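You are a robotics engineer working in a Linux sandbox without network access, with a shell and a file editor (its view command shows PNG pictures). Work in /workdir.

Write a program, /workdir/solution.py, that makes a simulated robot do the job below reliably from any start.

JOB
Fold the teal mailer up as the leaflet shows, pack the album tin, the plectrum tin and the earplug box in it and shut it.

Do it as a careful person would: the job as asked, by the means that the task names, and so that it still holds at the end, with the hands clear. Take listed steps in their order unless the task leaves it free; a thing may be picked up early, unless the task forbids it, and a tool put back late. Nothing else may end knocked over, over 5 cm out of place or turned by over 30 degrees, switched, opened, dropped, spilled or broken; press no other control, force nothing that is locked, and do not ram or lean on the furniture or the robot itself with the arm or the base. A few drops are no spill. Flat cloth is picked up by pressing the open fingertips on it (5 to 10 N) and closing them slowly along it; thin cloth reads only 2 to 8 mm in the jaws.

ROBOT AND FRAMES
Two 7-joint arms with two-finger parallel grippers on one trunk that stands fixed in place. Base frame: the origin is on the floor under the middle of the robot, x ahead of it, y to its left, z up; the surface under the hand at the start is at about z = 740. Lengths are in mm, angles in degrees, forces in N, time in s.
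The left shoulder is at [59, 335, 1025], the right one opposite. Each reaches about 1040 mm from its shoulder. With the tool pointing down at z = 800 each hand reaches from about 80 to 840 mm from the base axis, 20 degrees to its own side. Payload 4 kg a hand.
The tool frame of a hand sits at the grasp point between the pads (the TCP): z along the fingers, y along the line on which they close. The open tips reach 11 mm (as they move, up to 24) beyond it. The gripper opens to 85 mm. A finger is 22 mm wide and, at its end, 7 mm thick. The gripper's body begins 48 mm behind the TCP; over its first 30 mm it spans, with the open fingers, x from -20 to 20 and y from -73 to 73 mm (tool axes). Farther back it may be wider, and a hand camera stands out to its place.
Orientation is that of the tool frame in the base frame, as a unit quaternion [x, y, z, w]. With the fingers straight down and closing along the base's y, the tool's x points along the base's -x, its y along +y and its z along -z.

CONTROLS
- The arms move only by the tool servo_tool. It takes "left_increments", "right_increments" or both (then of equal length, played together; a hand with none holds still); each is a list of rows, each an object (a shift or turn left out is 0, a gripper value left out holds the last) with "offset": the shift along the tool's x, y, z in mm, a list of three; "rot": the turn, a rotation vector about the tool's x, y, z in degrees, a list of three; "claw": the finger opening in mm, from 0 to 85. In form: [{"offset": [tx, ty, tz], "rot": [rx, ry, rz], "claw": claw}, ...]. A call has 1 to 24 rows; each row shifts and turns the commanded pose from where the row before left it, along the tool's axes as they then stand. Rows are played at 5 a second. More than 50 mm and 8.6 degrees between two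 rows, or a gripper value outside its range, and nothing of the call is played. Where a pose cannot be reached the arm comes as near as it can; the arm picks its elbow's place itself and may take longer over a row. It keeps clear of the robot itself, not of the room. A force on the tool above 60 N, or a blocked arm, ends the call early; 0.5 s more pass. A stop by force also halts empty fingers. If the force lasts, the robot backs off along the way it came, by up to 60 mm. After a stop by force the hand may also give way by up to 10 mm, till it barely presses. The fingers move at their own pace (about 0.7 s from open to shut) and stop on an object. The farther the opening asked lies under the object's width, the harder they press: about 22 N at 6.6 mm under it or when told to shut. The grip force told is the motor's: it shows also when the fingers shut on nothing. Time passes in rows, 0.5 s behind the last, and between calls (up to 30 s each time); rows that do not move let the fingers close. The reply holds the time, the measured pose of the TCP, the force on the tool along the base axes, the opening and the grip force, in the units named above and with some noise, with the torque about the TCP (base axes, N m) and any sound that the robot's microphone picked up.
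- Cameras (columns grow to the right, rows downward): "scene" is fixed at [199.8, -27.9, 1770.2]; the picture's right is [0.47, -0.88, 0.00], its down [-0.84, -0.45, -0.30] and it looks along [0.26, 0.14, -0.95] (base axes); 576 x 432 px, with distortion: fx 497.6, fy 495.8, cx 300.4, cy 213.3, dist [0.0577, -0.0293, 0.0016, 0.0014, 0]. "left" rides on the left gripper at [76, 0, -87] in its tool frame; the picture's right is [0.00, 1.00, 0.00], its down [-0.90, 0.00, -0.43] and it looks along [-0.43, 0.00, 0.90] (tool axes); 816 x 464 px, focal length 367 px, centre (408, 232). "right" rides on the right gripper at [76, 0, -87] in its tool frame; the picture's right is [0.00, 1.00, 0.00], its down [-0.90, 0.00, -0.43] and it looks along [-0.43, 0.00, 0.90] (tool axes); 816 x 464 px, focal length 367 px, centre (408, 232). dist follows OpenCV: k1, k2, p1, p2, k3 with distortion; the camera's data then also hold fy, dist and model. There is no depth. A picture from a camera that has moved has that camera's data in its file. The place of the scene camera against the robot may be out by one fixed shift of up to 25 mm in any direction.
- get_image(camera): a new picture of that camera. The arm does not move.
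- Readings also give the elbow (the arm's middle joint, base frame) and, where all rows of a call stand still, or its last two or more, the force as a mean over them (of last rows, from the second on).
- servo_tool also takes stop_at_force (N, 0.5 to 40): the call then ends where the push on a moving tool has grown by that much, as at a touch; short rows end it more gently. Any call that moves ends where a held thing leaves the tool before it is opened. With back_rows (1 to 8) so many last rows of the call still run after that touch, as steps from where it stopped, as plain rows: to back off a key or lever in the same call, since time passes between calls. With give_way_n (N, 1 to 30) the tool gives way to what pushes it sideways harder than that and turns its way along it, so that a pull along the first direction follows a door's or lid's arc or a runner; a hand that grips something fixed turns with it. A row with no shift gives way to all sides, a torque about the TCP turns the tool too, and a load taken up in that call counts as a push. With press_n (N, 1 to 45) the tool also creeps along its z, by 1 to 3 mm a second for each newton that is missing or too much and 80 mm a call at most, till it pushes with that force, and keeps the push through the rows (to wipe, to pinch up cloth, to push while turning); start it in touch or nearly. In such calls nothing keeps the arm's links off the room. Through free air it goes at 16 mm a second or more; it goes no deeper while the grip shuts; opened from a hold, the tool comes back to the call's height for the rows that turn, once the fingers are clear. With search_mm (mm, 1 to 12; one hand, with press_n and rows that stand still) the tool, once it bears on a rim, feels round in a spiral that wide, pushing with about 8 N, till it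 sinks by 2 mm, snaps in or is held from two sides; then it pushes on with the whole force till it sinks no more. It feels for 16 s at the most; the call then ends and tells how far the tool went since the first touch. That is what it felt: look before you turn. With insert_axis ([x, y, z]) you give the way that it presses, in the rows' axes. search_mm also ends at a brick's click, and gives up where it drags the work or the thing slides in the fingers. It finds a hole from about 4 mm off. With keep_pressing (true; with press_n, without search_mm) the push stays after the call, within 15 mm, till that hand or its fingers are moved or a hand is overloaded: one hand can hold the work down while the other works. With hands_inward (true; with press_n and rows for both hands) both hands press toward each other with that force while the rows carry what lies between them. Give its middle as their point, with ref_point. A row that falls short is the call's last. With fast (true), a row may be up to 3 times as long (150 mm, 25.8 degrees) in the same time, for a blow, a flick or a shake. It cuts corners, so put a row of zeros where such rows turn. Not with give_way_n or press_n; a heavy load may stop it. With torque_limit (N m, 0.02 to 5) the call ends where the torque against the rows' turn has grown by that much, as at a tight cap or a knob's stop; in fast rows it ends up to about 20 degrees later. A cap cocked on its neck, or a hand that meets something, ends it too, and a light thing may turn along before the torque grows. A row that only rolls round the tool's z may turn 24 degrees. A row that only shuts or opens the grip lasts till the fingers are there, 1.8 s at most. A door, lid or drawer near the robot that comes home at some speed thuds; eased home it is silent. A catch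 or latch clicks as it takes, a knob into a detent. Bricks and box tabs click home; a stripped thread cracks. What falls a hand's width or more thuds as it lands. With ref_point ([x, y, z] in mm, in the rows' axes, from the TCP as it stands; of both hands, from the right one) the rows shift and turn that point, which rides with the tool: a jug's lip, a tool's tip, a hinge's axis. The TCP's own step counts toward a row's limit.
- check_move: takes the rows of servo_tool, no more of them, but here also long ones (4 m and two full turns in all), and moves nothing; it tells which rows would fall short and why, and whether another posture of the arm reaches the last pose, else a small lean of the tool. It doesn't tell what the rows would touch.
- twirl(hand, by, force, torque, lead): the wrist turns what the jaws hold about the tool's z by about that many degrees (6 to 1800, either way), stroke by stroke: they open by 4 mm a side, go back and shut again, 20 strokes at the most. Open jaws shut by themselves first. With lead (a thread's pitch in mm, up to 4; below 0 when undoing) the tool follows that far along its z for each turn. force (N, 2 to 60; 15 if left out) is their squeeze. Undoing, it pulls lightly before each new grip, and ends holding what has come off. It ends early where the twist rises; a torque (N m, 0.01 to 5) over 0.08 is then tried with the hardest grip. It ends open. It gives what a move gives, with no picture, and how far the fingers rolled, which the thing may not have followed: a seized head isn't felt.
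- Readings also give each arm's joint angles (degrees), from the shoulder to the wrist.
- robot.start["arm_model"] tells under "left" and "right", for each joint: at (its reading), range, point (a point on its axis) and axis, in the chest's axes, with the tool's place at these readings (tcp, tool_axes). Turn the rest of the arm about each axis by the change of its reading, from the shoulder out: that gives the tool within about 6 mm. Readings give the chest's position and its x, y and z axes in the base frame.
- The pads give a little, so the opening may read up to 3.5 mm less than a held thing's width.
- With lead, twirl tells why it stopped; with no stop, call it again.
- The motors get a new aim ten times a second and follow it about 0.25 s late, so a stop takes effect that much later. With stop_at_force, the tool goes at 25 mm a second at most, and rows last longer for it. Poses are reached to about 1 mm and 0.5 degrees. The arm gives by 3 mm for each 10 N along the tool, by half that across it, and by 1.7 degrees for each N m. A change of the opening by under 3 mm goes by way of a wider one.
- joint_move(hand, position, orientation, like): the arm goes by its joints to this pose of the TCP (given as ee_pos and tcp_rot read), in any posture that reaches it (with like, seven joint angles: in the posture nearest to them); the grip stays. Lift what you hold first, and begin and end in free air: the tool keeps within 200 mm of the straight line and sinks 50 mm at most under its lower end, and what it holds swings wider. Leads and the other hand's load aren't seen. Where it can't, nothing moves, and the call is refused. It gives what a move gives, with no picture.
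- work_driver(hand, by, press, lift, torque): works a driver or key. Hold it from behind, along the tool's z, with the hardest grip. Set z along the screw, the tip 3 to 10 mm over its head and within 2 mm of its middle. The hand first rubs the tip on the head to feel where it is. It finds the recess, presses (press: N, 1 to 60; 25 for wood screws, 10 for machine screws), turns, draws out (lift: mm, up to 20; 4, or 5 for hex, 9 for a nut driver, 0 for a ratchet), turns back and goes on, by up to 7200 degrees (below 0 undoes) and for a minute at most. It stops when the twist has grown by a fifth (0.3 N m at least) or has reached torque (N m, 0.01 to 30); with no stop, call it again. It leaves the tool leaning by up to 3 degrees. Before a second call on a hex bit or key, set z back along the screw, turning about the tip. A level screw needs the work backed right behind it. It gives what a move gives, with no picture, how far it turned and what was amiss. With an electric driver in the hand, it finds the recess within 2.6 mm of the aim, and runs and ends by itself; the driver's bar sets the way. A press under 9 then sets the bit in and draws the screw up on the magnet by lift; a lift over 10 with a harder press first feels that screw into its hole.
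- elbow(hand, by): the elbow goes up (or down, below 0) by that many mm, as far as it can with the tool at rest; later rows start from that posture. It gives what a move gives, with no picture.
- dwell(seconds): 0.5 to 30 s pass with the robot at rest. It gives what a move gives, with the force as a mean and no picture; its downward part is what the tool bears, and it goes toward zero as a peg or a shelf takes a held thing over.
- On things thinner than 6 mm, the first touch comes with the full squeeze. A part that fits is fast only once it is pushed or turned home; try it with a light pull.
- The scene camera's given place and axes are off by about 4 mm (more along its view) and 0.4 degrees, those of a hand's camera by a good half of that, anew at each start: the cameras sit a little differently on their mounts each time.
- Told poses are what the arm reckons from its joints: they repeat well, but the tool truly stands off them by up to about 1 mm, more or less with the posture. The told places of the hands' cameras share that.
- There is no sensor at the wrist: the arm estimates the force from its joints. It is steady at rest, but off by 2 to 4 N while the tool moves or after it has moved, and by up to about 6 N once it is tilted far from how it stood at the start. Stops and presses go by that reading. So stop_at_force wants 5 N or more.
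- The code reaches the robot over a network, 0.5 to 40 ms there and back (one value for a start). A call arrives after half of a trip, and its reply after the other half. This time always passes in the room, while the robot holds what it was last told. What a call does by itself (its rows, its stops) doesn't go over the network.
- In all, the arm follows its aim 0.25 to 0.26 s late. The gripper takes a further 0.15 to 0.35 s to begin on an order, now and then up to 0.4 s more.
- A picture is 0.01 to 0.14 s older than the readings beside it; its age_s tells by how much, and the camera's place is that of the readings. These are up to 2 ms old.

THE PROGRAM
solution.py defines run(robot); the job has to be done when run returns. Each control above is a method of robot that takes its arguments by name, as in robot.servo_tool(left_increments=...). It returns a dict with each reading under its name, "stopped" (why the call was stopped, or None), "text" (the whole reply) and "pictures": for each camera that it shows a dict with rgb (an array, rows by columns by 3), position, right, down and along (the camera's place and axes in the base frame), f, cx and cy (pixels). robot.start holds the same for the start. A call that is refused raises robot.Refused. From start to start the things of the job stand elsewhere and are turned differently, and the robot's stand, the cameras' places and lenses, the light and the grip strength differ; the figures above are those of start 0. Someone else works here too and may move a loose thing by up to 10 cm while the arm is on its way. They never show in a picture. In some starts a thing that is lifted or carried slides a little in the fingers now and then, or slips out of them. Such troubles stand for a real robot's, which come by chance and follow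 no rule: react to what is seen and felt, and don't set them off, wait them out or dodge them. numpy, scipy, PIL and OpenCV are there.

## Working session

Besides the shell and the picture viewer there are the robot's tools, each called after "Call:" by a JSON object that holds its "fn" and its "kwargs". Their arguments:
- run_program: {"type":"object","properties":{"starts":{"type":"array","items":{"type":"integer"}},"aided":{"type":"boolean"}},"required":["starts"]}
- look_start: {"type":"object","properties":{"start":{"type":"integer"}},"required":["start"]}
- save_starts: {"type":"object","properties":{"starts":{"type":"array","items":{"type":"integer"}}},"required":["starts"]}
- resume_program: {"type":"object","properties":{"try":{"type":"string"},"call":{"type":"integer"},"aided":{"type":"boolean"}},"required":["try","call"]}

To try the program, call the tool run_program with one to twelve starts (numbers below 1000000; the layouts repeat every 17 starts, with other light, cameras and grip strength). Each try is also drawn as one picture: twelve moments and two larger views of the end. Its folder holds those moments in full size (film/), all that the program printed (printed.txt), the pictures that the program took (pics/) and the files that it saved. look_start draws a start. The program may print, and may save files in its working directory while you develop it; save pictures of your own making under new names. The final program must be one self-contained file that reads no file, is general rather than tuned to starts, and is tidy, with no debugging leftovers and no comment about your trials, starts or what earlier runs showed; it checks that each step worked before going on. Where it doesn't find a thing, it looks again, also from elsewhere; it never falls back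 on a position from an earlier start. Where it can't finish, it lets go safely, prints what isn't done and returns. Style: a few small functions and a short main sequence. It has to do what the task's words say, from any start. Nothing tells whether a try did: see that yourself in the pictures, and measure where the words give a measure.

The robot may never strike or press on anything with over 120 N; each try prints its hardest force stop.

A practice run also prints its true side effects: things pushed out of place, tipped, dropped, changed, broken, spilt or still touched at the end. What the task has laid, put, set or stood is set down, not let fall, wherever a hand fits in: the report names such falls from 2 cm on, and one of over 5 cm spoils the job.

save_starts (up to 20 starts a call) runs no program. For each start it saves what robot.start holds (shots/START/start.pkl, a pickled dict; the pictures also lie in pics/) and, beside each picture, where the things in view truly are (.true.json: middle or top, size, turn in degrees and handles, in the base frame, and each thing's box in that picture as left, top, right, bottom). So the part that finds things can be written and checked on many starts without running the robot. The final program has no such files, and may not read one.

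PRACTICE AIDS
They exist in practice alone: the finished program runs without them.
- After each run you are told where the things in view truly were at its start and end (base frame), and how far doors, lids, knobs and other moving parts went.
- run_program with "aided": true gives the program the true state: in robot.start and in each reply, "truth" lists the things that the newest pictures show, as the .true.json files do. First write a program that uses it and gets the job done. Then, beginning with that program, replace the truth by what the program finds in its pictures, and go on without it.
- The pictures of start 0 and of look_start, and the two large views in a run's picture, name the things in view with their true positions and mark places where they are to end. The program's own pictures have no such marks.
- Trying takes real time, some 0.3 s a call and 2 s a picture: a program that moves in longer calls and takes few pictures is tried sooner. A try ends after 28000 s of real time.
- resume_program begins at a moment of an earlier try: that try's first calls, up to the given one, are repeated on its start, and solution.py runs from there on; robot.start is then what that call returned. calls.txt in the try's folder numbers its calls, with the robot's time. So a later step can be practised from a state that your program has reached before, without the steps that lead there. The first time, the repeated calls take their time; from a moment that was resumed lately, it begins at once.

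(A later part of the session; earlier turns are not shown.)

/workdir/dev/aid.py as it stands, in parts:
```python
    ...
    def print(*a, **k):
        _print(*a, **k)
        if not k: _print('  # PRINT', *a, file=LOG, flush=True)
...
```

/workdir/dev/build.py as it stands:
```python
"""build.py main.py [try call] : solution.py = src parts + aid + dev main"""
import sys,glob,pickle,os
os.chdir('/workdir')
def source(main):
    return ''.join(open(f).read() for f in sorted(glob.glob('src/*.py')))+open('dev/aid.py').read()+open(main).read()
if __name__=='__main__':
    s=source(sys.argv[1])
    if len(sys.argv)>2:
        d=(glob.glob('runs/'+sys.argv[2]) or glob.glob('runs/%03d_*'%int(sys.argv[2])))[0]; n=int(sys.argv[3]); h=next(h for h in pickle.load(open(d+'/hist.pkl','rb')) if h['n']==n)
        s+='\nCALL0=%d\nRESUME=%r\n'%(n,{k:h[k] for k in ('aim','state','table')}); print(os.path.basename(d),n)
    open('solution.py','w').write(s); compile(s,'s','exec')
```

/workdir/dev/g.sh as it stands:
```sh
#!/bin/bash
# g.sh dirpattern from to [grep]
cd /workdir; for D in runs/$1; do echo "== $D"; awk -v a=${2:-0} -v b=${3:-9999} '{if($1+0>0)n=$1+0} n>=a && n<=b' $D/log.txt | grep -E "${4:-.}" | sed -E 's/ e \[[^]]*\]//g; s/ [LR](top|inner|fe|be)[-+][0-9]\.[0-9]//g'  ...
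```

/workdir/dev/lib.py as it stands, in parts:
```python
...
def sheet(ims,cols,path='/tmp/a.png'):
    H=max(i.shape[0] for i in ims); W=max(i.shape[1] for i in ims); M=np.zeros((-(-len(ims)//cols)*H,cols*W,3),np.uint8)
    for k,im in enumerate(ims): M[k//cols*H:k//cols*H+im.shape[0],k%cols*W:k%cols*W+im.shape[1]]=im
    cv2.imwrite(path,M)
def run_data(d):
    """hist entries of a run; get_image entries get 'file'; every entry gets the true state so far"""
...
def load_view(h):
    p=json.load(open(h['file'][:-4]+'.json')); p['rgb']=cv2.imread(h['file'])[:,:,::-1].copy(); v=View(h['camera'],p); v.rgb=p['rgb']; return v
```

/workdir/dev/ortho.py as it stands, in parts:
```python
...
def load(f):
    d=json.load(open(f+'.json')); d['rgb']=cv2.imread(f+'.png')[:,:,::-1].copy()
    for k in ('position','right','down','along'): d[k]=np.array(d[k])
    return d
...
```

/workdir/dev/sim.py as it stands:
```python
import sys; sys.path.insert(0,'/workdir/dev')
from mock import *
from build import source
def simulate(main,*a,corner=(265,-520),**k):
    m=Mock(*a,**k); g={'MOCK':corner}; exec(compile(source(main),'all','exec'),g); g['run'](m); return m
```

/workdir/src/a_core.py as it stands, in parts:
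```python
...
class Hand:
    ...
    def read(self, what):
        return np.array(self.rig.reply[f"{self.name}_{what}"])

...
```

```bash
cd /workdir && cat src/d_fold.py src/f_shut.py; W=260 dev/g.sh '045_start27' 190 218
```

```text
# ---------------------------------------------------------------- folding

def lift_off(hand, height=70):
    claw = 85 if hand.claw else 0
    hand.rig.play({hand: [(hand.aim, claw), (shift(0, 0, height) @ hand.aim, claw)]})


def pinches(hand):
    return 1 < hand.read("gripper_width") < 14


def pin_floor(hand, frame, y):
    hand.go(frame, [tips((30, y, z), attitude(270, 40, -6)) for z in (110, 20, 8, 2, -7)])


def pin_side(hand, frame):
    hand.go(frame, [tips((185, 0, CARD + z), attitude(180, 58), 60, x=-11) for z in (70, 13, 2, -6, -15)])


def at_edge(radius, angle, camera, up=0, roll=0, yaw=0, finger=0, claw=54):
    """Two fingers side by side behind a panel. Its crease is the X axis and it lies toward -Y."""
    point = apply(turn(X, -angle), (finger * (claw / 2 + 3), -radius, 0))
    spot = (finger * (claw / 2 + 3), 11, up - tip_reach(claw))
    return shift(point) @ turn(Z, yaw) @ turn(Y, roll) @ shift(np.negative(spot)) @ attitude(camera), claw


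def pry(hand, crease, length, camera):
    """Raise a flat panel's edge: one finger rubs it up until the other can get below it."""
    def first(gap, height, roll, yaw):
        T, claw = at_edge(length + gap, 0, camera, 0, roll, yaw, -1)
        return shift(0, 0, height) @ T, claw

    hand.go(crease, [first(10, z, -1, -7) for z in (60, 14, 3, -1, -1)]
            + [first(gap, -0.7, -1, -7) for gap in (2, -3, -6)])
    give = (hand.aim - hand.pose())[:3, 3] @ crease[:3, 1]
    hand.go(crease @ shift(0, np.clip(6 - give, -2, 3), 0),
            [first(-6, -0.7, -1, -7), first(-6, 5, 3.5, -7), first(-7, 11, 9, -5), first(-5, 13, 10.5, 2), first(-1, 13, 10.5, 7)])


def swing(length, angles, camera):
    """Carry a pried panel round by its edge."""
    return [at_edge(length - np.interp(a, (15, 40), (6, 3)), a, camera, np.interp(a, (10, 40), (10, 14)),
                    *np.interp(a, (25, 70), (1, 0)) * np.array((10.5, 7)), 1) for a in angles]


def lift_panel(hand, crease, length, camera, angle):
    pry(hand, crease, length, camera)
    hand.go(crease, swing(length, np.linspace(np.degrees(14 / length), angle, 10), camera))


def on_wing(back, lid, claw, out=0, tilt=0):
    """The fingers either side of the lid's right wing."""
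    T, _ = tips((84, 178, CARD / 2), turn(Z, 20) @ attitude(90, 90))
    wing = panel_poses(np.eye(4), {"back": back, "lid": lid, "right wing": tilt})["right wing"]
    return wing @ T @ shift(0, 0, -out), claw


def lift_lid(box, table):
    """Swing the lid and back wall up once, so that they stay off the table."""
    hand, holder = box.rig.right, box.rig.left
    crease = box.frame @ turn(Z, 180) @ shift(0, -54, 0)
    hand.go(crease, [(shift(0, 0, 100) @ at_edge(235, 0, 270)[0], 54)])
    pin_floor(holder, box.frame, np.clip(table.front + 25 - box["x"], -20, 0))
    lift_panel(hand, crease, 239.5, 270, 90)
    hand.go(crease, swing(245, (75, 60, 45), 270) + swing(285, (48,), 270))
    hand.go(box.frame, [(shift(230, 150, 240) @ attitude(130, 45), 70)])
    box.look(hand, {"back": 27, "lid": 12})
    check(box["back"] > 18, "the lid did not come up")


def raise_back(box, table):
    """Take the lid by a wing, draw the blank to where it is folded and bend the back wall well past upright."""
    rig, hand, holder = box.rig, box.rig.right, box.rig.left
    if box["back"] <= 18:
        lay_out(box, table)
        lift_lid(box, table)
    else:
        pin_side(holder, box.frame)
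    back, lid, goal = box["back"], box["lid"], table.places()[1]
    hand.go(box.frame, [on_wing(back, lid, 70, out, 14) for out in (150, 80, 0)] + [on_wing(back, lid, 0, 0, 14)] * 4)
    check(pinches(hand), "the fingers missed the lid's wing")
    hand.go(box.frame, [on_wing(back + (95 - back) * part, lid * (1 - part), 0) for part in np.linspace(0.2, 1, 8)]
            + [on_wing(angle, 0, 0) for angle in (85, 75, 65, 55, 45)])
    lift_off(holder)
    hand.go(goal, [on_wing(45, 0, 0)], step=14)
    box.look(holder, {"x": goal[0, 3], "y": goal[1, 3], "yaw": -90, "back": 45, "lid": 0})
    pin_side(holder, box.frame)
    hand.go(box.frame, [on_wing(b, np.interp(b, (80, 157), (0, -64)), 0) for b in np.linspace(50, 157, 14)])
    rig.wait(6)
    hand.go(box.frame, [on_wing(b, lid, 0) for b, lid in ((145, -52), (130, -30), (115, -5), (100, -5), (86, -18))])
    hand.go(box.frame, [on_wing(86, -18, 50)] * 3 + [on_wing(86, -18, 50, 130)])
    lift_off(holder)
    box.look(None, {"back": 82, "lid": -20, "left back ear": -12, "right back ear": -12})
    check(box["back"] > 74, "the back wall does not stay up")


def raise_front(box, table):
    rig, hand, holder = box.rig, box.rig.right, box.rig.left
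    crease = box.frame @ shift(0, -54, 0)
    if box["front"] < 28:
        hand.go(crease, [(shift(0, 0, 100) @ at_edge(80, 0, 270)[0], 54)])
        pin_floor(holder, box.frame, 5)
        lift_panel(hand, crease, 70, 270, 70)
        hand.go(crease, swing(75, (50, 30), 270) + [at_edge(78, 10, 270)])
        lift_off(holder, 110)
    else:
        hand.go(crease, [(shift(0, 0, z) @ at_edge(78, 10, 270)[0], 54) for z in (100, 0)])
    pin_side(holder, box.frame)
    hand.go(crease, [at_edge(56, angle, 270) for angle in (25, 40, 55, 70, 85, 100, 115, 128, 138, 146, 158)])
    rig.wait(6)
    hand.go(crease, [at_edge(56, angle, 270, claw=70) for angle in (158, 120, 100, 80, 60)] + [at_edge(120, 55, 270, claw=70)])
    lift_off(holder)
    box.look(None, {"front": 87, "left front ear": -12, "right front ear": -12})
    check(box["front"] > 79, "the front wall does not stay up")


def hold_back(hand, frame, angle):
    """Pinch the back wall from the side, set it upright and press it on the table."""
    def on_wall(angle, claw, x=61, z=45):
        return turn(X, angle - 90, (0, 54, 0)) @ tips((x, 54, z), attitude(180, 76))[0], claw

    hand.go(frame, [on_wall(angle, 70, 190, 80), on_wall(angle, 70, 130, 52), on_wall(angle, 70)] + [on_wall(angle, 0)] * 4)
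    hand.go(frame, [on_wall(87.5, 0), on_wall(87.5, 0, z=35)], step=5)
    check(pinches(hand), "the fingers missed the back wall")


def on_side(z, claw):
    return tips((80, -20, z), attitude(270, 0, -20), claw)


def hold_side(hand, frame):
    """Pinch a finished side wall from above and press it on the table."""
    hand.go(frame, [on_side(120, 45), on_side(50, 45)] + [on_side(48, 0)] * 4 + [on_side(43, 0), on_side(39, 0)])
    check(pinches(hand), "the fingers missed the side wall")


def fold_ear(hand, frame, end):
    """end is -1 for the front ear, 1 for the back one."""
    def behind(angle, gap=0):
        c, s = np.cos(np.radians(angle)), np.sin(np.radians(angle))
        offset = gap + 1.3 + max(5.5 * abs(s) + 6.5 * abs(c), 10 * abs(c))
        att = turn(Z, end * np.interp(angle, (30, 90), (15, 0))) @ attitude(180, 60)
        return tips((80 + 38 * c + offset * s, end * (55 - 38 * s + offset * c), 15.5), att)

    start, _ = behind(0, 30)
    hand.go(frame, [(shift(60, 0, 30) @ start, 0), (start, 0)] + [behind(a) for a in np.linspace(0, 152, 13)])
    hand.rig.wait(4)
    hand.go(frame, [behind(125), behind(100), behind(90, 30), (shift(0, 0, 30) @ behind(90, 75)[0], 0)])


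def set_upright(box, hand, wall, end):
    """Nudge the front or back wall until its ear lies low enough for the side wall to roll over it."""
    def outside(x, y):
        return tips((x, end * y, 45), attitude(180, 76))

    for stop in (60, 57):
        if box[wall] > 86.3:
            return
        hand.go(box.frame, [outside(150, 88)] + [outside(66, y) for y in (88, 72, 64, stop)])
        hand.rig.wait(1.5)
        hand.go(box.frame, [outside(66, 85), outside(165, 85)])
        box.look(hand)


def astride(rolled):
    """One fingertip outside the upright outer wall, the other on the inner wall, rolled over by so much."""
    top = min(90, 0.8 * rolled)
    pose = panel_poses(np.eye(4), {"right wall": 90, "right top": top, "right inner": rolled - top})["right inner"]
    upper = apply(pose, (161.2 + np.interp(rolled, (60, 80), (20, 16)), -10, 0))
    lean = np.interp(rolled, (60, 130), (62, 40))
    claw = (85 - upper[0]) / np.cos(np.radians(lean))
    return tips(upper - np.interp(rolled, (90, 120), (0, 5)) * Z, attitude(270, lean), claw, y=claw / 2)


def raise_side(hand, frame):
    """Stand the outer wall up and break the two creases above it."""
    crease = frame @ turn(Z, 90 * hand.sign) @ shift(0, -83.3, 0)
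    ridge = crease @ shift(0, 0, 76)
    lift_panel(hand, crease, 149.5, 90, 88)
    hand.go(ridge, [at_edge(58, a, 90) for a in np.linspace(105, 190, 8)])
    hand.rig.wait(2)
    hand.go(ridge, [at_edge(r, a, 90, claw=62) for r, a in ((58, 190), (58, 160), (58, 130), (58, 100), (100, 70), (170, 35))])


def roll_side(hand, frame):
    """Roll the inner wall over, draw its foot along the floor to the slots and press the tabs home."""
    def over_wall(claw, z, lean=0):
        return tips((85 - max(claw, 9.5) / 2, -10, z), attitude(270, lean), claw)

    (T, claw), clicks = astride(60), hand.rig.clicks
    hand.go(frame, [(shift(130, 0, -10) @ T, claw)])
    hand.go(frame, [(shift(60, 0, -8) @ T, claw), (T, claw)], step=20)
    hand.go(frame, [astride(a) for a in (70, 85, 100, 115, 130)] + [over_wall(34, 33, 20), over_wall(34, 22), over_wall(34, 12)], step=8)
    hand.go(frame, [over_wall(claw, z) for claw, z in ((27, 12), (21, 12), (15, 14), (9, 15), (5, 15)) for _ in range(2)])
    for _ in range(2):
        hand.rig.play({hand: [(hand.pose(), 15)] * 4})
        hand.go(frame, [over_wall(15, 33)] + [over_wall(0, 33)] * 3)
        hand.go(frame, [over_wall(0, 20)], step=4)
        if hand.rig.clicks > clicks:
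            break
    hand.draw_back(30, 70)
    hand.go(frame, [tips((77.5, -10, z), attitude(270)) for z in (100, 100, 100, 100, 82, 76, 71, 66, 66, 66, 72, 80, 140)])


def fold_side(box, table, side):
    hand = getattr(box.rig, side)
    if box.locked(side):
        return
    if box.locked(hand.other.name):
        hold_side(hand.other, box.frame)
    else:
        hold_back(hand.other, box.frame, box["back"])
    box.look(hand)
    if box[f"{side} wall"] < 20:
        for end, ear in ((-1, f"{side} front ear"), (1, f"{side} back ear")):
            if box[ear] < 75:
                fold_ear(hand, box.frame, end)
                box.look(hand, {ear: 86})
                check(box[ear] > 70, f"the {ear} does not stay folded")
        set_upright(box, hand, "back", 1)
        set_upright(box, hand, "front", -1)
        raise_side(hand, box.frame)
        box.look(hand, {f"{side} wall": 48, f"{side} top": 52})
        check(box[f"{side} wall"] > 25, f"the {side} wall did not come up")
    roll_side(hand, box.frame)
    hand.other.draw_back()
    box.look(None, {f"{side} wall": 90, f"{side} top": 90, f"{side} inner": 90})
    check(box.locked(side), f"the {side} wall's tabs are not in their slots")


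# ---------------------------------------------------------------- shutting

def lid_pose(lid, flap=0):
    """The poses of the lid and of its flap, the lid leaning forward from upright by so much."""
    poses = panel_poses(np.eye(4), {"back": 90, "lid": lid, "flap": flap})
    return poses["lid"], poses["flap"]


def crease_flap(hand, frame, lid, flap):
    def on_flap(lid, flap, claw, x=38):
        return lid_pose(lid, flap)[1] @ tips((x, 269, CARD / 2), attitude(270, 90))[0] @ turn(Z, 180), claw

    hand.go(frame, [on_flap(lid, flap, 70, 150), on_flap(lid, flap, 70)] + [on_flap(lid, flap, 0)] * 4)
    hand.go(frame, [on_flap(8, flap, 0)] * 4 + [on_flap(-12, a, 0) for a in np.linspace(flap, 106, 14)])
    hand.rig.wait(2)
    hand.go(frame, [on_flap(-12, a, 0) for a in (95, 85, 75, 62)] + [on_flap(-12, 62, 50)] * 3 + [on_flap(-12, 62, 50, 170)])


def fold_wing(hand, frame, lid):
    """Push a wing round with one finger, then squeeze it against the lid with the other finger behind that."""
    def behind(angle, gap=0, out=0):
        c, s = np.cos(np.radians(angle)), np.sin(np.radians(angle))
        offset = gap + 1.3 + 3.5 * s + 8 * max(c, 0)
        claw = 70 if angle < 100 else 42 * s + np.interp(angle, (100, 140), (25, 3))
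        T, _ = tips((42 * c + offset * s + out, offset * c - 42 * s, 36), attitude(180, 76), claw, y=-claw / 2)
        return shift(72.1, 54, 72.3) @ turn(X, lid) @ T, claw

    hand.go(frame, [behind(0, 20, 70), behind(0, 20)] + [behind(a) for a in (*np.linspace(0, 160, 17), 160)])
    hand.rig.wait(4)
    hand.go(frame, [behind(a) for a in (145, 130, 115, 100, 90)] + [behind(90, 80)])


def prepare_lid(box, table):
    """Fold the tuck flap and then both wings, with the other hand holding the box."""
    for hand in box.rig.hands:
        wing = f"{hand.name} wing"
        if box[wing] > 87:
            continue
        hold_side(hand.other, box.frame)
        box.look(hand)
        if box["flap"] < 35 and box[wing] < 25:
            crease_flap(hand, box.frame, box.lid, box["flap"])
            box.look(hand, {"flap": 57, "lid": -12})
            check(box["flap"] > 35, "the tuck flap does not stay folded")
        fold_wing(hand, box.frame, box.lid)
        hand.other.draw_back()
        box.look(None, {wing: 93})
        check(box[wing] > 85, f"the {wing} does not stay folded")


def pin_ridge(hand, frame):
    hand.go(frame, [tips((x, -8, z), attitude(180, 84), 50, x=-11) for x, z in ((150, 110), (79.5, 88), (79.5, 76), (79.5, 63))])


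def over_corner(lid, flap, on_flap, on_lid):
    """One fingertip on the outside of the flap and the other behind the lid, each so far from the crease between them."""
    lid_T, flap_T = lid_pose(lid, flap)
    front = apply(flap_T, (0, 229.5 + on_flap, 0))
    _, back, up = apply(lid_T, (0, 229.5 - on_lid, 0)) - front
    claw = np.hypot(back, up)
    return tips(front, attitude(0, 0, -np.degrees(np.arctan2(up, back))), claw, y=claw / 2)


def shut_lid(box, table):
    """Keep the flap bent under while the lid goes down, so that it passes inside the front wall, then press the lid home."""
    def behind_flap(angle, lean, up=0):
        return tips(apply(lid_pose(box.lid, angle)[1], (0, 229.5 + 44, 0)) + up * Z, attitude(0, 0, -lean), 66, y=33)

    def on_lid(lid, lean=0, far=48):
        return tips(apply(lid_pose(lid)[0], (0, 229.5 - far, 0)), attitude(0, 0, -lean), 76, y=-38)

    hand, holder = box.rig.left, box.rig.right
    pin_ridge(holder, box.frame)
    box.look(hand)
    frame, tilt = box.frame, max(box.lid, 0)
    hand.go(frame, [(shift(150, 0, 290) @ attitude(camera), 66) for camera in (120, 10)])
    jammed = False
    if box.lid < 70:
        hand.go(frame, [behind_flap(box["flap"] - 15, tilt / 2, up) for up in (45, 0)])
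        way = [behind_flap(angle, lean + tilt / 2) for angle, lean in ((70, -4), (90, -8), (106, -12))]
        lids = (-20, 20, 40, 50, 60, 66, 72)
        stages = ((108, 44, 16), (112, 44, 22), (115, 44, 30), (116, 42, 35), (116, 38, 41), (115, 31, 45), (111, 22, 48))
        for lid in (box.lid, box.lid, *(lid for lid in (0, *lids[1:]) if lid > box.lid)):
            way.append(over_corner(lid, *(np.interp(lid, lids, values) for values in zip(*stages))))
        jammed = hand.go(frame, way + [on_lid(73, 4)] * 2, step=10, stop_at_force=18)
    else:
        hand.go(frame, [(shift(0, 0, 40) @ on_lid(70)[0], 76)])
    if not jammed:
        hand.go(frame, [on_lid(lid) for lid in (82, 88, 97)], step=10, stop_at_force=18)
        box.rig.wait(8)
    box.rig.play({hand: [(shift(0, 0, z) @ hand.aim, 76) for z in (4, 10, 30)]}, step=15)
    hand.go(frame, [(shift(x, 0, 280) @ attitude(camera), 76) for x, camera in ((0, 0), (150, 120))])
    lift_off(holder)
    box.look(holder, {"lid": 91, "flap": 88}, {"lid": 70, "flap": 106}, {"lid": 28, "flap": 67})
    check(box.lid > 84 and box["flap"] > 80, "the lid does not stay shut")
== runs/045_start27
192 452s seen_inside L [-1.1 -18.7 158.4] w 85.3 F [1.2 1.1 2.3]
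  # met 0.86 place [468.5 -9.2 -85.8] front:91 back:91 err [1.1 -0.4 -0.1] back+3.2
197 460s close_in L [-317.6 -121.3 184.0] w 85.3 F [-1.8 -0.3 1.1]
  # spot_item album tin first 0.83 best 0.83 [323.0 299.0] err [0.0 -1.0 0.0]
199 465s pick L [-318.3 -119.6 33.1] w 76.0 F [1.7 2.3 -1.3]
200 466s pick L [-318.4 -119.6 35.4] w 82.1 F [2.0 1.8 -0.3] !left hand out of reach, approached as far as the arm can: row 1 (row 1: joint 4 at its end (1 is at the shoulder); short by 23.0 mm and 0.0 degrees)
  # PRINT Could not pack the album tin: a pose was out of reach.
201 469s draw_back L [-318.2 -132.6 125.9] w 85.0 F [-0.4 -0.5 -1.7]
202 470s let_go L [-379.2 -127.5 289.6] w 85.0 F [0.7 0.2 -1.1]
  # met 0.87 place [468.7 -9.1 -85.8] front:90 back:90 err [1.3 -0.2 -0.1] back+2.7
208 487s seen_inside L [-2.1 -18.5 159.5] w 85.0 F [2.3 1.3 -1.5]
  # met 0.86 place [468.8 -9.1 -85.8] front:90 back:90 err [1.3 -0.3 -0.1] back+2.4
213 496s close_in L [-318.0 -120.1 183.0] w 85.0 F [1.1 0.3 -0.4]
  # spot_item album tin first 0.83 best 0.83 [323.0 299.0] err [0.0 -1.0 0.0]
215 500s pick L [-318.3 -121.0 51.2] w 76.0 F [-1.0 2.1 -0.6] !left hand out of reach, approached as far as the arm can: row 5 (row 5: joint 4 at its end (1 is at the shoulder); short by 20.0 mm and 0.0 degrees)
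  # PRINT Could not pack the album tin: a pose was out of reach.
216 502s draw_back L [-319.9 -134.1 143.3] w 85.0 F [-0.5 1.5 -1.2]
217 503s let_go L [-379.1 -131.2 289.5] w 85.0 F [0.0 0.1 -0.5]
  # met 0.87 place [468.8 -9.1 -85.9] front:91 back:91 err [1.4 -0.3 -0.2] back+3.1
```

```bash
cd /workdir && python3 -c "
import pickle,numpy as np
s=pickle.load(open('shots/27/start.pkl','rb'))
m=s['arm_model']['left']
for k,v in m.items():
    if k=='joints':
        for j in v: print(j)
    else: print(k,v)
print(s['chest position'])
"; grep -n "def \|reach" dev/sim.py | head -60; python3 - <<'E'
import json,glob
for s in range(17):
    f=glob.glob(f'/workdir/shots/{s}/pics/*scene*.true.json')
    d=json.load(open(f[0]))
    if s==0: print(str(d)[:600])
E
```

```text
at [-9.1, 25.88, -34.07, 89.14, 15.14, 69.62, 152.34]
range [[-175.0, 175.0], [-126.0, 126.0], [-175.0, 175.0], [2.0, 145.0], [-175.0, 175.0], [-117.0, 117.0], [-175.0, 175.0]]
point [[60.0, 330.0, -128.4], [59.2, 335.3, 0.0], [148.8, 356.1, 189.3], [237.2, 364.9, 380.1], [408.0, 268.7, 309.1], [495.9, 222.6, 272.2], [495.9, 222.4, 104.8]]
axis [[0.0, 0.0, -1.0], [-0.1582, 0.9874, 0.0], [0.431, 0.0691, 0.8997], [0.3667, 0.8976, -0.2446], [0.8308, -0.4342, -0.3481], [0.4633, 0.8862, 0.0002], [0.0002, 0.0002, -1.0]]
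slides [False, False, False, False, False, False, False]
tcp [495.9, 222.5, -37.3]
tool_axes [[-1.0, -0.0011, -0.0002], [-0.0011, 1.0, 0.0002], [0.0002, 0.0002, -1.0]]
[-0.2, -0.1, 1024.8]
4:def simulate(main,*a,corner=(265,-520),**k):
{'time_s': 0.0, 'things': [{'name': 'teal mailer', 'centre': [502.0, -71.0, 741.0], 'size': [166.0, 108.0, 3.0], 'yaw': -40.0, 'tilt': 0, 'foot_top_z': [740.0, 743.0], 'box': [337, 204, 431, 280]}, {'name': 'album tin', 'centre': [371.0, 342.0, 748.0], 'size': [82.0, 50.0, 16.0], 'yaw': -149.0, 'tilt': 0, 'foot_top_z': [740.0, 756.0], 'box': [170, 186, 195, 226]}, {'name': 'teal mailer inside', 'top': [505.0, -68.0, 743.0], 'size': [122.0, 81.0], 'yaw': -40.0}, {'name': 'plectrum tin', 'centre': [530.0, 225.0, 748.0], 'size': [60.0, 36.0, 16.0], 'yaw': 132.0, 'tilt': 0, 'foot_top_z': [740.0, 7
```

```bash
cd /workdir && W=250 dev/g.sh '045_start28' 0 2000 'PRINT|DROP|!|seen_inside|(alb|ple|ear) \[' | cut -c1-250 | head -70
```

```text
== runs/045_start28
1 16s get_ready BOX [378.8 176.9 -118.4 0.0] alb [390.0 452.0 8.0] ple [652.0 350.0 8.0] ear [446.0 -239.0 8.0]
17 45s pick L [-282.8 158.0 29.2] w 62.4 F [-0.7 -0.2 0.7] ple [706.0 365.0 8.0]
18 47s pick L [-282.6 158.5 9.5] w 71.6 F [0.1 -0.0 0.9] ple [709.0 366.0 18.0]
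25 61s tip_over L [-304.1 179.6 131.1] w 19.6 F [0.7 1.0 0.3] !left hand out of reach, approached as far as the arm can: row 17 (row 17: joint 7 at its end (1 is at the shoulder); short by 2.0 mm and 8.0 degrees)
  # PRINT Could not fold the back wall up: a pose was out of reach.
26 64s draw_back L [-304.7 178.5 143.7] w 50.0 F [-0.1 0.3 0.9] !left hand out of reach, approached as far as the arm can: row 6 (row 6: joint 7 at its end (1 is at the shoulder); short by 21.0 mm and 1.0 degrees)
44 99s pick R [334.9 254.7 73.1] w 41.2 F [3.1 0.6 -0.8] ear [447.0 -239.0 78.0]
45 102s put R [256.7 433.6 52.4] w 41.2 F [2.6 -1.3 -1.0] ear [642.0 -253.0 57.0]
46 105s put R [256.7 434.1 2.9] w 41.2 F [1.8 1.4 2.2] ear [643.0 -253.0 8.0]
147 355s roll_side R [78.4 -10.0 140.4] w 0.0 F [2.3 -1.3 -1.0] Rtop=82 Rinner=97 !heard: click, click
192 461s roll_side L [-80.4 -8.4 33.0] w 9.6 F [-3.6 1.3 0.8] Ltop=81 !heard: click, click
200 481s seen_inside L [-1.1 -17.5 158.3] w 85.2 F [0.3 0.4 1.0]
210 496s pick L [-348.7 -97.6 75.0] w 50.4 F [0.2 0.7 -0.1] alb [391.0 454.0 79.0]
  # DROP 114.0
211 502s lay_inside L [-1.1 2.6 98.6] w 68.8 F [1.1 1.6 1.0] BOX [483.6 99.6 -90.7 0.0] alb [453.0 276.0 8.0]
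212 503s seen_inside L [-3.0 -18.0 158.8] w 84.8 F [-0.2 1.9 0.5]
  # PRINT Could not pack the album tin: the album tin did not get into the mailer.
222 525s seen_inside L [-2.1 -18.7 159.0] w 84.8 F [0.2 0.9 1.1]
245 572s pick L [-235.9 -25.1 74.1] w 50.0 F [0.7 1.2 0.2] alb [453.0 276.0 78.0]
246 574s lay_inside L [0.4 3.4 95.7] w 50.0 F [-0.6 1.1 0.3] alb [480.0 40.0 100.0]
249 579s put L [0.9 3.2 7.1] w 50.0 F [0.2 0.3 4.1] alb [480.0 39.0 11.0]
251 584s seen_inside L [-1.4 -18.5 159.8] w 84.8 F [1.8 0.2 0.1]
256 592s seen_inside L [0.4 -18.0 159.6] w 84.8 F [1.6 0.5 0.6]
  # PRINT Could not pack the plectrum tin: the plectrum tin cannot be made out.
314 699s seen_inside L [-1.1 -19.0 159.2] w 84.8 F [-0.2 0.6 1.6]
330 732s tip_over L [-333.2 286.6 115.2] w 0.0 F [2.0 -0.5 0.3] ple [745.0 372.0 8.0]
331 737s close_in L [-328.9 274.9 145.0] w 46.4 F [0.7 1.0 1.0] !left hand out of reach, approached as far as the arm can: row 13 (row 13: joint 7 at its end (1 is at the shoulder); short by 2.0 mm and 6.0 degrees)
  # PRINT Could not pack the plectrum tin: a pose was out of reach.
332 740s draw_back L [-328.8 274.1 163.4] w 76.5 F [1.7 0.8 1.2] !left hand out of reach, approached as far as the arm can: row 6 (row 6: joint 7 at its end (1 is at the shoulder); short by 19.0 mm and 0.0 degrees)
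338 767s seen_inside L [-0.9 -18.7 158.9] w 85.2 F [1.8 1.2 1.2]
348 781s pick L [-332.7 267.7 73.8] w 36.0 F [1.1 0.8 0.0] ple [746.0 373.0 79.0]
  # DROP 75.4
349 786s lay_inside L [10.8 3.9 99.1] w 54.8 F [1.9 1.0 0.7] ple [472.0 47.0 27.0]
350 788s seen_inside L [-1.5 -17.7 160.7] w 85.2 F [1.6 1.0 1.1]
  # PRINT Could not pack the plectrum tin: the plectrum tin did not get into the mailer.
360 808s seen_inside L [-1.1 -18.8 160.2] w 85.2 F [0.6 1.8 1.7]
372 832s stand_clear R [80.4 -18.9 47.7] w 9.6 F [1.9 -4.2 -1.1] BOX [478.8 161.1 -90.1 0.0] alb [481.0 160.0 11.0] ple [473.0 167.0 27.0]
373 836s stand_clear R [80.5 -18.7 47.4] w 9.6 F [2.3 -0.8 -0.3] BOX [478.7 40.3 -90.3 0.0] alb [481.0 39.0 11.0] ple [472.0 46.0 27.0]
393 877s stand_clear R [80.5 -18.3 48.4] w 9.6 F [2.1 -1.1 0.2] BOX [477.3 160.6 -90.2 0.0] alb [480.0 159.0 11.0] ple [471.0 166.0 27.0]
394 881s stand_clear R [80.4 -18.7 48.5] w 9.6 F [2.3 -0.3 0.4] BOX [478.1 40.1 -90.0 0.0] alb [481.0 39.0 11.0] ple [472.0 46.0 27.0]
414 922s stand_clear R [80.4 -19.4 48.1] w 9.6 F [2.6 -1.0 -0.3] BOX [478.1 160.6 -90.3 0.0] alb [480.0 159.0 11.0] ple [472.0 166.0 27.0]
415 925s stand_clear R [80.3 -19.6 48.2] w 9.6 F [1.3 -3.0 -0.6] BOX [478.1 40.0 -90.0 0.0] alb [481.0 39.0 11.0] ple [472.0 46.0 27.0]
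  # PRINT Could not pack the plectrum tin: the plectrum tin cannot be made out.
433 960s seen_inside L [-0.9 -18.8 160.0] w 85.2 F [1.3 0.0 1.0]
445 984s stand_clear R [80.2 -19.3 47.8] w 9.6 F [3.2 -0.9 -1.4] BOX [479.1 160.9 -90.0 0.0] alb [482.0 160.0 11.0] ple [473.0 167.0 27.0]
446 988s stand_clear R [80.4 -19.1 47.2] w 9.6 F [2.4 -1.7 -0.8] BOX [479.7 40.3 -90.3 0.0] alb [482.0 39.0 11.0] ple [473.0 46.0 27.0]
466 1029s stand_clear R [80.6 -20.1 47.0] w 9.6 F [1.9 -2.2 -1.3] BOX [478.1 161.0 -90.0 0.0] alb [481.0 160.0 11.0] ple [472.0 167.0 27.0]
467 1032s stand_clear R [80.5 -19.8 46.9] w 9.6 F [1.2 -0.8 -1.0] BOX [478.6 40.0 -90.2 0.0] alb [481.0 39.0 11.0] ple [472.0 46.0 27.0]
487 1073s stand_clear R [80.6 -20.7 46.5] w 9.6 F [0.6 -1.8 0.4] BOX [477.9 161.0 -90.0 0.0] alb [480.0 161.0 11.0] ple [471.0 167.0 27.0]
488 1076s stand_clear R [80.4 -20.9 46.5] w 9.6 F [2.3 -3.8 -1.8] BOX [479.0 40.9 -89.9 0.0] alb [481.0 41.0 11.0] ple [472.0 47.0 27.0]
  # PRINT Could not pack the plectrum tin: the plectrum tin cannot be made out.
506 1111s seen_inside L [-0.5 -18.9 159.3] w 85.2 F [1.3 0.3 -0.8]
518 1135s stand_clear R [80.3 -19.4 47.6] w 9.6 F [3.1 -3.0 -0.5] BOX [479.8 161.1 -90.1 0.0] alb [482.0 161.0 11.0] ple [473.0 168.0 27.0]
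519 1138s stand_clear R [80.7 -19.2 47.6] w 9.6 F [1.1 -3.6 -1.3] BOX [479.1 40.9 -90.0 0.0] alb [482.0 41.0 11.0] ple [473.0 47.0 27.0]
539 1179s stand_clear R [80.2 -18.4 48.0] w 9.6 F [1.6 -2.0 -0.5] BOX [477.1 161.0 -90.0 0.0] alb [480.0 162.0 11.0] ple [471.0 168.0 27.0]
540 1183s stand_clear R [80.6 -18.6 48.2] w 9.6 F [0.7 -2.5 1.8] BOX [477.8 40.9 -90.0 0.0] alb [480.0 42.0 11.0] ple [471.0 48.0 27.0]
560 1224s stand_clear R [80.5 -19.0 47.8] w 9.6 F [1.9 -1.3 -1.6] BOX [476.3 160.9 -89.8 0.0] alb [479.0 162.0 11.0] ple [470.0 168.0 27.0]
561 1227s stand_clear R [80.5 -19.0 47.9] w 9.6 F [2.9 -2.2 -0.8] BOX [477.9 41.1 -89.8 0.0] alb [480.0 42.0 11.0] ple [472.0 48.0 27.0]
  # PRINT Could not pack the plectrum tin: the plectrum tin cannot be made out.
579 1262s seen_inside L [-1.3 -18.7 159.9] w 85.2 F [1.3 -0.5 0.9]
591 1286s stand_clear R [80.8 -18.1 47.5] w 9.6 F [3.0 -2.2 0.4] BOX [478.8 160.7 -90.4 0.0] alb [481.0 161.0 11.0] ple [472.0 168.0 27.0]
592 1289s stand_clear R [80.1 -17.9 47.2] w 9.6 F [3.0 0.9 -1.2] BOX [478.2 40.2 -90.1 0.0] alb [481.0 41.0 11.0] ple [472.0 47.0 27.0]
612 1331s stand_clear R [80.5 -19.8 47.5] w 9.6 F [1.8 -2.8 -1.6] BOX [479.8 160.1 -90.0 0.0] alb [482.0 161.0 11.0] ple [473.0 167.0 27.0]
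613 1335s stand_clear R [80.4 -19.4 47.8] w 9.6 F [0.7 -1.2 -3.3] BOX [480.0 41.2 -89.9 0.0] alb [483.0 42.0 12.0] ple [474.0 48.0 27.0]
633 1376s stand_clear R [80.4 -20.2 47.1] w 9.6 F [3.6 -2.0 2.5] BOX [479.2 162.4 -90.3 0.0] alb [482.0 165.0 11.0] ple [473.0 171.0 27.0]
634 1380s stand_clear R [80.3 -20.2 47.4] w 9.6 F [1.0 -2.4 2.4] BOX [478.6 42.0 -90.2 0.0] alb [481.0 45.0 11.0] ple [473.0 51.0 27.0]
  # PRINT Could not pack the plectrum tin: the plectrum tin cannot be made out.
  # PRINT Not done: pack the plectrum tin, pack the earplug box, fold the tuck flap and the wings, shut the lid.
```

```bash
cd /workdir && cat dev/lib.py dev/ins.py dev/aid.py; ls runs/045_start28/pics | sed -n '1,400p' | tr '\n' ' ' | cut -c1-1500
```

```text
import sys,pickle,glob,time,json,os
os.chdir('/workdir'); sys.path.insert(0,'/workdir/dev'); MOCK=1
for _f in sorted(glob.glob('src/[a-f]*.py')): exec(compile(open(_f).read(),_f,'exec'))
_s=open('dev/aid.py').read(); exec(_s[:_s.index('_call = Rig.call')])
def hist(d): return pickle.load(open(glob.glob('runs/'+d)[0]+'/hist.pkl','rb'))
def blank_state(): return dict.fromkeys([*PLACE,*FOLDS,*MOUNTS],0.)
def views_of(h):
    out=[]
    for n,p in (h['pic'] or {}).items():
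        if n!='scene': v=View(n,p); v.rgb=np.array(p['rgb']); out.append(v)
    return out
def draw(view,state,scale=2,span=3,crop=True):
    shown,across,miss=match_edges(view,state,span); p=view.pixels(strokes_at(view.panels(state))[0,shown])
    im=cv2.resize(view.rgb[:,:,::-1],None,fx=scale,fy=scale,interpolation=cv2.INTER_CUBIC)
    for q,m in zip(p,miss): cv2.circle(im,np.int32(((q+.5)*scale-.5)*16),16,(0,255,255) if abs(m)<2 else (0,0,255),-1,cv2.LINE_AA,4)
    if crop and len(p):
        a=np.maximum(0,(p.min(0)-15)*scale).astype(int); b=((p.max(0)+15)*scale).astype(int); im=im[a[1]:b[1],a[0]:b[0]]
    return im
def sheet(ims,cols,path='/tmp/a.png'):
    H=max(i.shape[0] for i in ims); W=max(i.shape[1] for i in ims); M=np.zeros((-(-len(ims)//cols)*H,cols*W,3),np.uint8)
    for k,im in enumerate(ims): M[k//cols*H:k//cols*H+im.shape[0],k%cols*W:k%cols*W+im.shape[1]]=im
    cv2.imwrite(path,M)
def run_data(d):
    """hist entries of a run; get_image entries get 'file'; every entry gets the true state so far"""
    H=hist(d); files=sorted(f for f in glob.glob(glob.glob('runs/'+d)[0]+'/pics/*.png') if '/000_' not in f); shots=[h for h in H if h['control']=='get_image']
    files=files[len(files)-len(shots):]
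    for h,f in zip(shots,files): assert h['camera'] in f; h['file']=f
    t={}; it={}
    for h in H:
        F,folds,items,_=true_state(h['reply']); t={**t,**folds,**(place_of(F) if F is not None else {})}; it={**it,**items}; h['true']=t; h['items']=it
    return H
def load_view(h):
    p=json.load(open(h['file'][:-4]+'.json')); p['rgb']=cv2.imread(h['file'])[:,:,::-1].copy(); v=View(h['camera'],p); v.rgb=p['rgb']; return v
exec(open('/workdir/dev/lib.py').read())
exec(open('src/e_pack.py').read().replace('.sum() > 60','.sum()'))
for d in sorted(glob.glob('runs/'+sys.argv[1])):
    H=run_data(d[5:]); out=[]
    for h in H:
        if 'file' in h and h['where'][0]=='seen_inside':
            class R: views=lambda p:[load_view(h)]
            box=Mailer(R); box.state=h['state']; o=''
            for name in ITEMS:
                p=apply(np.linalg.inv(box.frame),h['items'][name][:3,3]) if name in h['items'] else (0,0); ins=abs(p[0])<70 and abs(p[1])<50
                o+='%s%d '%(name[0].upper() if ins else name[0],seen_inside(type("T",(),dict(box=box,packed=list(ITEMS)[:list(ITEMS).index(name)])),0,name))
            out.append(o)
    print(d[9:],*out,sep='| ')

# ================= practice only: logging and true state
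import pickle, sys
LOG = sys.stdout if 'MOCK' in globals() else open('log.txt', 'w')
def log(*a):
    print(*[' '.join('%.1f' % v for v in x).join('[]') if isinstance(x, np.ndarray) else '%.1f' % x if isinstance(x, float) else x for x in a], file=LOG, flush=True)
TRUE_NAMES = {'front wall': 'front', 'back wall': 'back', 'lid': 'lid', 'tuck flap': 'flap'}
for _s in ('left', 'right'):
    TRUE_NAMES.update({f'{_s} {a}': f'{_s} {b}' for a, b in {'front ear': 'front ear', 'back ear': 'back ear', 'lid wing': 'wing', 'outer wall': 'wall', 'wall top': 'top', 'inner wall': 'inner'}.items()})
SHORT = {n: n if ' ' not in n else n[0].upper() + {'front ear': 'fe', 'back ear': 'be'}.get(n.split(' ', 1)[1], n.split()[1]) for n in PANELS}
def true_state(reply):
    if 'mock' in reply:
        T, folds, items = reply['mock']
        return on_table(*T[:2, 3], heading(T)), folds, items, np.degrees(np.arccos(min(1, T[2, 2])))
    things = {t['name']: t for t in reply.get('truth') or []}
    if 'teal mailer' not in things: return None, {TRUE_NAMES[n[12:]]: t['now'] for n, t in things.items() if n[12:] in TRUE_NAMES}, {}, 0
    parts = {TRUE_NAMES[n[12:]]: t for n, t in things.items() if n[12:] in TRUE_NAMES}
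    folds = {n: t['now'] for n, t in parts.items()}
    m = things['teal mailer']; a = [0j]; b = [complex(*m['centre'][:2])]; poses = panel_poses(np.eye(4), folds)
    for n, t in parts.items():
        p = PANELS[n][0]
        while p in folds: p = PANELS[p][0]
        if p != 'floor': continue
        y = {'front ear': -90.2, 'back ear': 90.2, 'wing': 175.9}.get(n.split(' ', 1)[-1], PANELS[n][1][1])
        a.append(complex(*apply(poses[n], (PANELS[n][1][0], y, 1.3))[:2])); b.append(complex(*t['pivot'][:2]))
    a, b = np.array(a), np.array(b); q = np.sum((b - b.mean()) * np.conj(a - a.mean())) + 3300 * np.exp(1j * np.radians(m['yaw'])); q /= abs(q); o = b.mean() - q * a.mean()
    items = {n: shift(t['centre']) @ turn(Z, t['yaw']) @ turn(X, t['tilt']) for n, t in things.items() if n in ('album tin', 'plectrum tin', 'earplug box')}
    return on_table(o.real, o.imag, np.degrees(np.angle(q))), folds, items, m['tilt']
_call = Rig.call
HIST = []; SEEN = {}; TRUE = {'F': None, 'folds': {}, 'items': {}}; DEV = {}
def logged(self, control, **kw):
    r = _call(self, control, **kw); F, folds, items, tilt = true_state(r)
    TRUE['folds'].update(folds); TRUE['items'].update(items); TRUE['F'] = F if F is not None else TRUE['F']
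    box, table = DEV.get('box'), DEV.get('table')
    if HIST and box is not None: HIST[-1].update(state={k: float(v) for k, v in box.state.items()}, table=pickle.dumps({k: v for k, v in vars(table).items() if k != 'box'}))
    HIST.append({'n': CALL0 + len(HIST) + 1, 'control': control, 'reply': {k: v for k, v in r.items() if k not in ('pictures', 'arm_model')}, 'aim': {h.name: (h.aim.tolist(), float(h.claw)) for h in self.hands}, 'camera': kw.get('camera'),
                 'where': [f.f_code.co_name for f in iter_frames() if f.f_code.co_name not in ('logged', 'chaos_play', 'play', 'go', 'wait', '<genexpr>', '<listcomp>', 'iter_frames', 'view', 'views', 'look_logged')][:3]})
    out = [HIST[-1]['n'], '%.0fs' % r['clock'], HIST[-1]['where'][0]]
    G = F if F is not None else box.frame if box is not None else np.eye(4)
    for h in self.hands:
        if h.name + '_increments' in kw and out[2] not in ('look', 'search'):
            w = float(h.read('gripper_width'))
            out += [h.name[0].upper(), apply(np.linalg.inv(G) @ h.pose(), (0, 0, tip_reach(w))), 'e', G[:3, :3].T @ (h.pose() - h.aim)[:3, 3], 'w', w]
            if 'mock' not in r: out += ['F', G[:3, :3].T @ h.read('wrist_force')]
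    if F is not None:
        now = np.array([*F[:2, 3], heading(F), tilt])
        if np.abs(now - SEEN.get('pose', 0)).max() > 1.2: out += ['BOX', now]; SEEN['pose'] = now
    for n, a in folds.items():
        if abs(a - SEEN.get(n, 0)) > 1.5: out.append('%s=%.0f' % (SHORT[n], a)); SEEN[n] = a
    for n, T in items.items():
        if n not in SEEN or distance(T, SEEN[n]) > 4: out += [n[:3], T[:3, 3] - TABLE * Z]; SEEN[n] = T
    out += ['!' + l[:170] for l in r['text'].split('\n') if l and not l.startswith(('left_', 'right_', 'chest', 'clock', 'taken')) and 'joints allow' not in l and 'mean' not in l]
    out += ['{%s %.0f}' % kv for kv in r.get('notes', {}).items() if kv[0][0] == '!' or ('pad' not in kv[0] and 'finger' not in kv[0] and kv[1] > .05)]
    if len(out) > 3: log(*out)
    return r
def iter_frames():
    f = sys._getframe()
    while f: yield f; f = f.f_back
Rig.call = logged
def truth_now():
    return {**TRUE['folds'], **(place_of(TRUE['F']) if TRUE['F'] is not None else {})}
_look, _fit_edges, _match_item, _table_init, _measure = Mailer.look, fit_edges, match_item, Table.__init__, Table.measure
METS = []
def fit_edges(*a):
    s, met = _fit_edges(*a); METS.append('%.2f' % met); return s, met
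def look_logged(self, hand=None, *outcomes):
    METS.clear(); expect = outcomes[0] if outcomes else {}
    try: _look(self, hand, *outcomes)
    finally:
        HIST[-1]['look'] = outcomes, 2
        t = truth_now(); err = {k: wrap(self[k] - t[k]) for k in t}
        log('  # met', max(METS, default=0), 'place', np.array([self[k] for k in PLACE]), *['%s:%.0f' % (SHORT[k], self[k]) for k in dict.fromkeys([*dict(expect), 'front', 'back']) if k in FOLDS and abs(self[k]) > 3],
            *(['err', np.array([err.get(k, 99) for k in PLACE]), *['%s%+.1f' % (SHORT[k], e) for k, e in err.items() if k in FOLDS and abs(e) > (1 if k in ('front', 'back') else 7)]] if t else []))
Mailer.look = look_logged
def match_item(views, state, name, near, half, step, yaws, margin=7):
    score, pose = _match_item(views, state, name, near, half, step, yaws, margin)
    T = TRUE['items'].get(name); DEV.setdefault('m', []).append((score, step, pose, None if T is None else np.array([*(pose - T)[:2, 3], wrap(heading(pose) - heading(T), 180)])))
    return score, pose
def told(f):
    def g(*a):
        DEV['m'] = []; r = f(*a); m = DEV['m']; name = next(x for x in a if isinstance(x, str))
        if m: b = max((x for x in m if x[1] == m[-1][1]), key=lambda x: x[0]); log('  #', f.__name__, name, 'first %.2f best %.2f' % (m[0][0], b[0]), b[2][:2, 3], 'err', b[3], *([r[0, 3], heading(turn(X, 90) @ r)] if f.__name__ == 'seen_grip' else []))
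        return r
    return g
spot_item, seen_grip, seen_inside = map(told, (spot_item, seen_grip, seen_inside))
def measure(self, views):
    _measure(self, views); log('  # table', float(self.front), float(self.right), [p[:2, 3].round().tolist() for p in self.places()], 'mounts', np.array([self.box[k] for k in MOUNTS]), METS)
Table.measure = measure
def table_init(self, box):
    _table_init(self, box); DEV.update(box=box, table=self)
    if RESUME:
        for h in box.rig.hands: h.aim, h.claw = np.array(RESUME['aim'][h.name][0]), RESUME['aim'][h.name][1]
        box.state.update(RESUME['state']); vars(self).update(pickle.loads(RESUME['table'])); self.packed = self.packed if isinstance(self.packed, dict) else dict.fromkeys(self.packed, True)
Table.__init__ = table_init
CALL0 = 0; RESUME = None
_print = print
if 'MOCK' in globals():
    Rig.view = lambda *a: None
    def _look(self, hand=None, *outcomes):
        self.state.update(truth_now()); self.views([hand] if hand else self.rig.hands, self.state)
        if hand: self.views([hand], self.state, True)
        self.state.update(truth_now())
    Mailer.look = _look
    Mailer.find = lambda self, views: self.state.update(truth_now()) or self.views(self.rig.hands, self.state)
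    def _measure(self, views):
        self.front, self.right = MOCK; self.clutter = np.vstack([np.mgrid[500:800:20, 170:600:20].reshape(2, -1).T, np.mgrid[120:380:20, 1020:1200:20].reshape(2, -1).T]) + MOCK
    def spot_item(views, state, name, *a): T = TRUE['items'][name]; return on_table(*T[:2, 3], heading(T), 16)
    def seen_grip(hand, state, name, grip): return grip
    def seen_inside(table, hand, name): table.box.rig.views({hand: table.box.frame @ shift(0, -20, 170) @ attitude(270, 8)}); table.box.look()
else:
    def print(*a, **k):
        _print(*a, **k)
        if not k: _print('  # PRINT', *a, file=LOG, flush=True)
_run = run
def run(robot):
    import traceback
    try: main(robot) if 'main' in globals() else _run(robot)
    except Exception: log(traceback.format_exc()[-900:])
    if 'MOCK' not in globals(): pickle.dump(HIST, open('hist.pkl', 'wb'))
def dev_start(robot):
    rig = Rig(robot); box = Mailer(rig); return rig, box, Table(box)
000_left.json 000_left.png 000_right.json 000_right.png 000_scene.json 000_scene.png 006_left.json 006_left.png 007_right.json 007_right.png 009_left.json 009_left.png 010_right.json 010_right.png 013_left.json 013_left.png 014_right.json 014_right.png 015_left.json 015_left.png 017_right.json 017_right.png 021_left.json 021_left.png 028_left.json 028_left.png 031_left.json 031_left.png 039_left.json 039_left.png 040_right.json 040_right.png 042_left.json 042_left.png 043_right.json 043_right.png 046_left.json 046_left.png 047_right.json 047_right.png 051_right.json 051_right.png 063_left.json 063_left.png 064_right.json 064_right.png 070_left.json 070_left.png 071_right.json 071_right.png 083_right.json 083_right.png 085_right.json 085_right.png 093_left.json 093_left.png 095_left.json 095_left.png 106_left.json 106_left.png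 107_right.json 107_right.png 124_left.json 124_left.png 125_right.json 125_right.png 129_right.json 129_right.png 131_right.json 131_right.png 137_right.json 137_right.png 139_right.json 139_right.png 145_right.json 145_right.png 147_right.json 147_right.png 153_right.json 153_right.png 155_right.json 155_right.png 164_right.json 164_right.png 166_right.json 166_right.png 183_left.json 183_left.png 184_right.json 184_right.png 186_left.json 186_left.png 188_left.json 188_left.png 194_left.json 194_left.png 196_left.json 196_left.png 202_left.json 202_left.png 204_left.json 204_left.png 209_left.json 209_left.png 212_left.json 212_left.png 220_left.json 2
```

```bash
cd /workdir && cat > dev/ins2.py <<'E'
exec(open('/workdir/dev/lib.py').read())
ims=[]
for arg in sys.argv[1:]:
    d,ns=arg.split(':'); H=run_data(d)
    for n in map(int,ns.split(',')):
        h=next(h for h in H if h['n']>=n and 'file' in h); v=load_view(h); im=v.rgb[:,:,::-1].copy()[20:380,170:650]
        cv2.putText(im,f"{d}:{h['n']} {h['where'][0]}",(5,20),0,.6,(0,0,255),2); ims.append(im)
sheet(ims,3)
E
python3 dev/ins2.py 045_start28:256,350,360,20,262,268; W=200 dev/g.sh '045_start21' 190 2000 'PRINT|DROP|!|seen_inside|(alb|ple|ear) \[' | cut -c1-200 | head -30
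```

```text
== runs/045_start21
196 449s pick L [-340.8 -27.6 74.4] w 50.1 F [-0.7 -1.3 -1.2] alb [503.0 340.0 78.0]
  # DROP 61.5
197 452s lay_inside L [-7.1 5.5 99.9] w 69.2 F [0.5 -0.6 0.2] alb [536.0 43.0 28.0]
198 454s seen_inside L [-3.9 -16.0 159.6] w 85.2 F [-1.3 -1.0 -1.6]
203 462s seen_inside L [-4.1 -16.5 159.7] w 85.2 F [-0.6 0.6 0.8]
213 478s pick L [-301.1 131.9 73.7] w 36.0 F [0.1 -0.4 -0.4] ple [663.0 302.0 78.0]
  # DROP 82.9
214 481s lay_inside L [0.2 5.0 97.3] w 55.2 F [0.3 -1.4 -0.6] ple [539.0 62.0 21.0]
215 482s seen_inside L [-4.2 -16.5 158.6] w 85.2 F [-1.1 1.0 0.5]
  # PRINT Could not pack the plectrum tin: the plectrum tin did not get into the mailer.
225 504s seen_inside L [-1.7 -18.3 159.9] w 85.2 F [-2.6 0.3 0.6]
237 526s stand_clear R [79.6 -18.6 47.7] w 9.6 F [-1.0 -0.1 1.1] BOX [525.4 59.0 -89.8 0.0] alb [527.0 102.0 28.0] ple [531.0 120.0 21.0]
238 530s stand_clear R [79.7 -18.9 47.7] w 9.6 F [-1.8 -0.3 0.3] BOX [525.1 -60.6 -89.6 0.0] alb [527.0 -18.0 28.0] ple [530.0 1.0 21.0]
  # PRINT Could not pack the plectrum tin: not everything was found on the table.
262 606s seen_inside L [-2.1 -18.0 159.8] w 85.2 F [-1.1 -0.6 -0.2]
  # PRINT Could not pack the plectrum tin: not everything was found on the table.
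286 677s seen_inside L [-1.9 -18.7 160.1] w 85.2 F [-0.8 -0.2 0.2]
  # PRINT Could not pack the plectrum tin: not everything was found on the table.
310 745s seen_inside L [-1.9 -17.8 160.2] w 85.2 F [-0.4 -1.2 -0.6]
  # PRINT Could not pack the plectrum tin: not everything was found on the table.
334 815s seen_inside L [-2.0 -18.2 159.7] w 85.2 F [-2.6 -0.4 -1.2]
  # PRINT Could not pack the plectrum tin: not everything was found on the table.
358 884s seen_inside L [-1.6 -18.0 159.6] w 85.2 F [-0.9 -0.3 1.6]
  # PRINT Could not pack the plectrum tin: not everything was found on the table.
  # PRINT Not done: pack the plectrum tin, pack the earplug box, fold the tuck flap and the wings, shut the lid.
```

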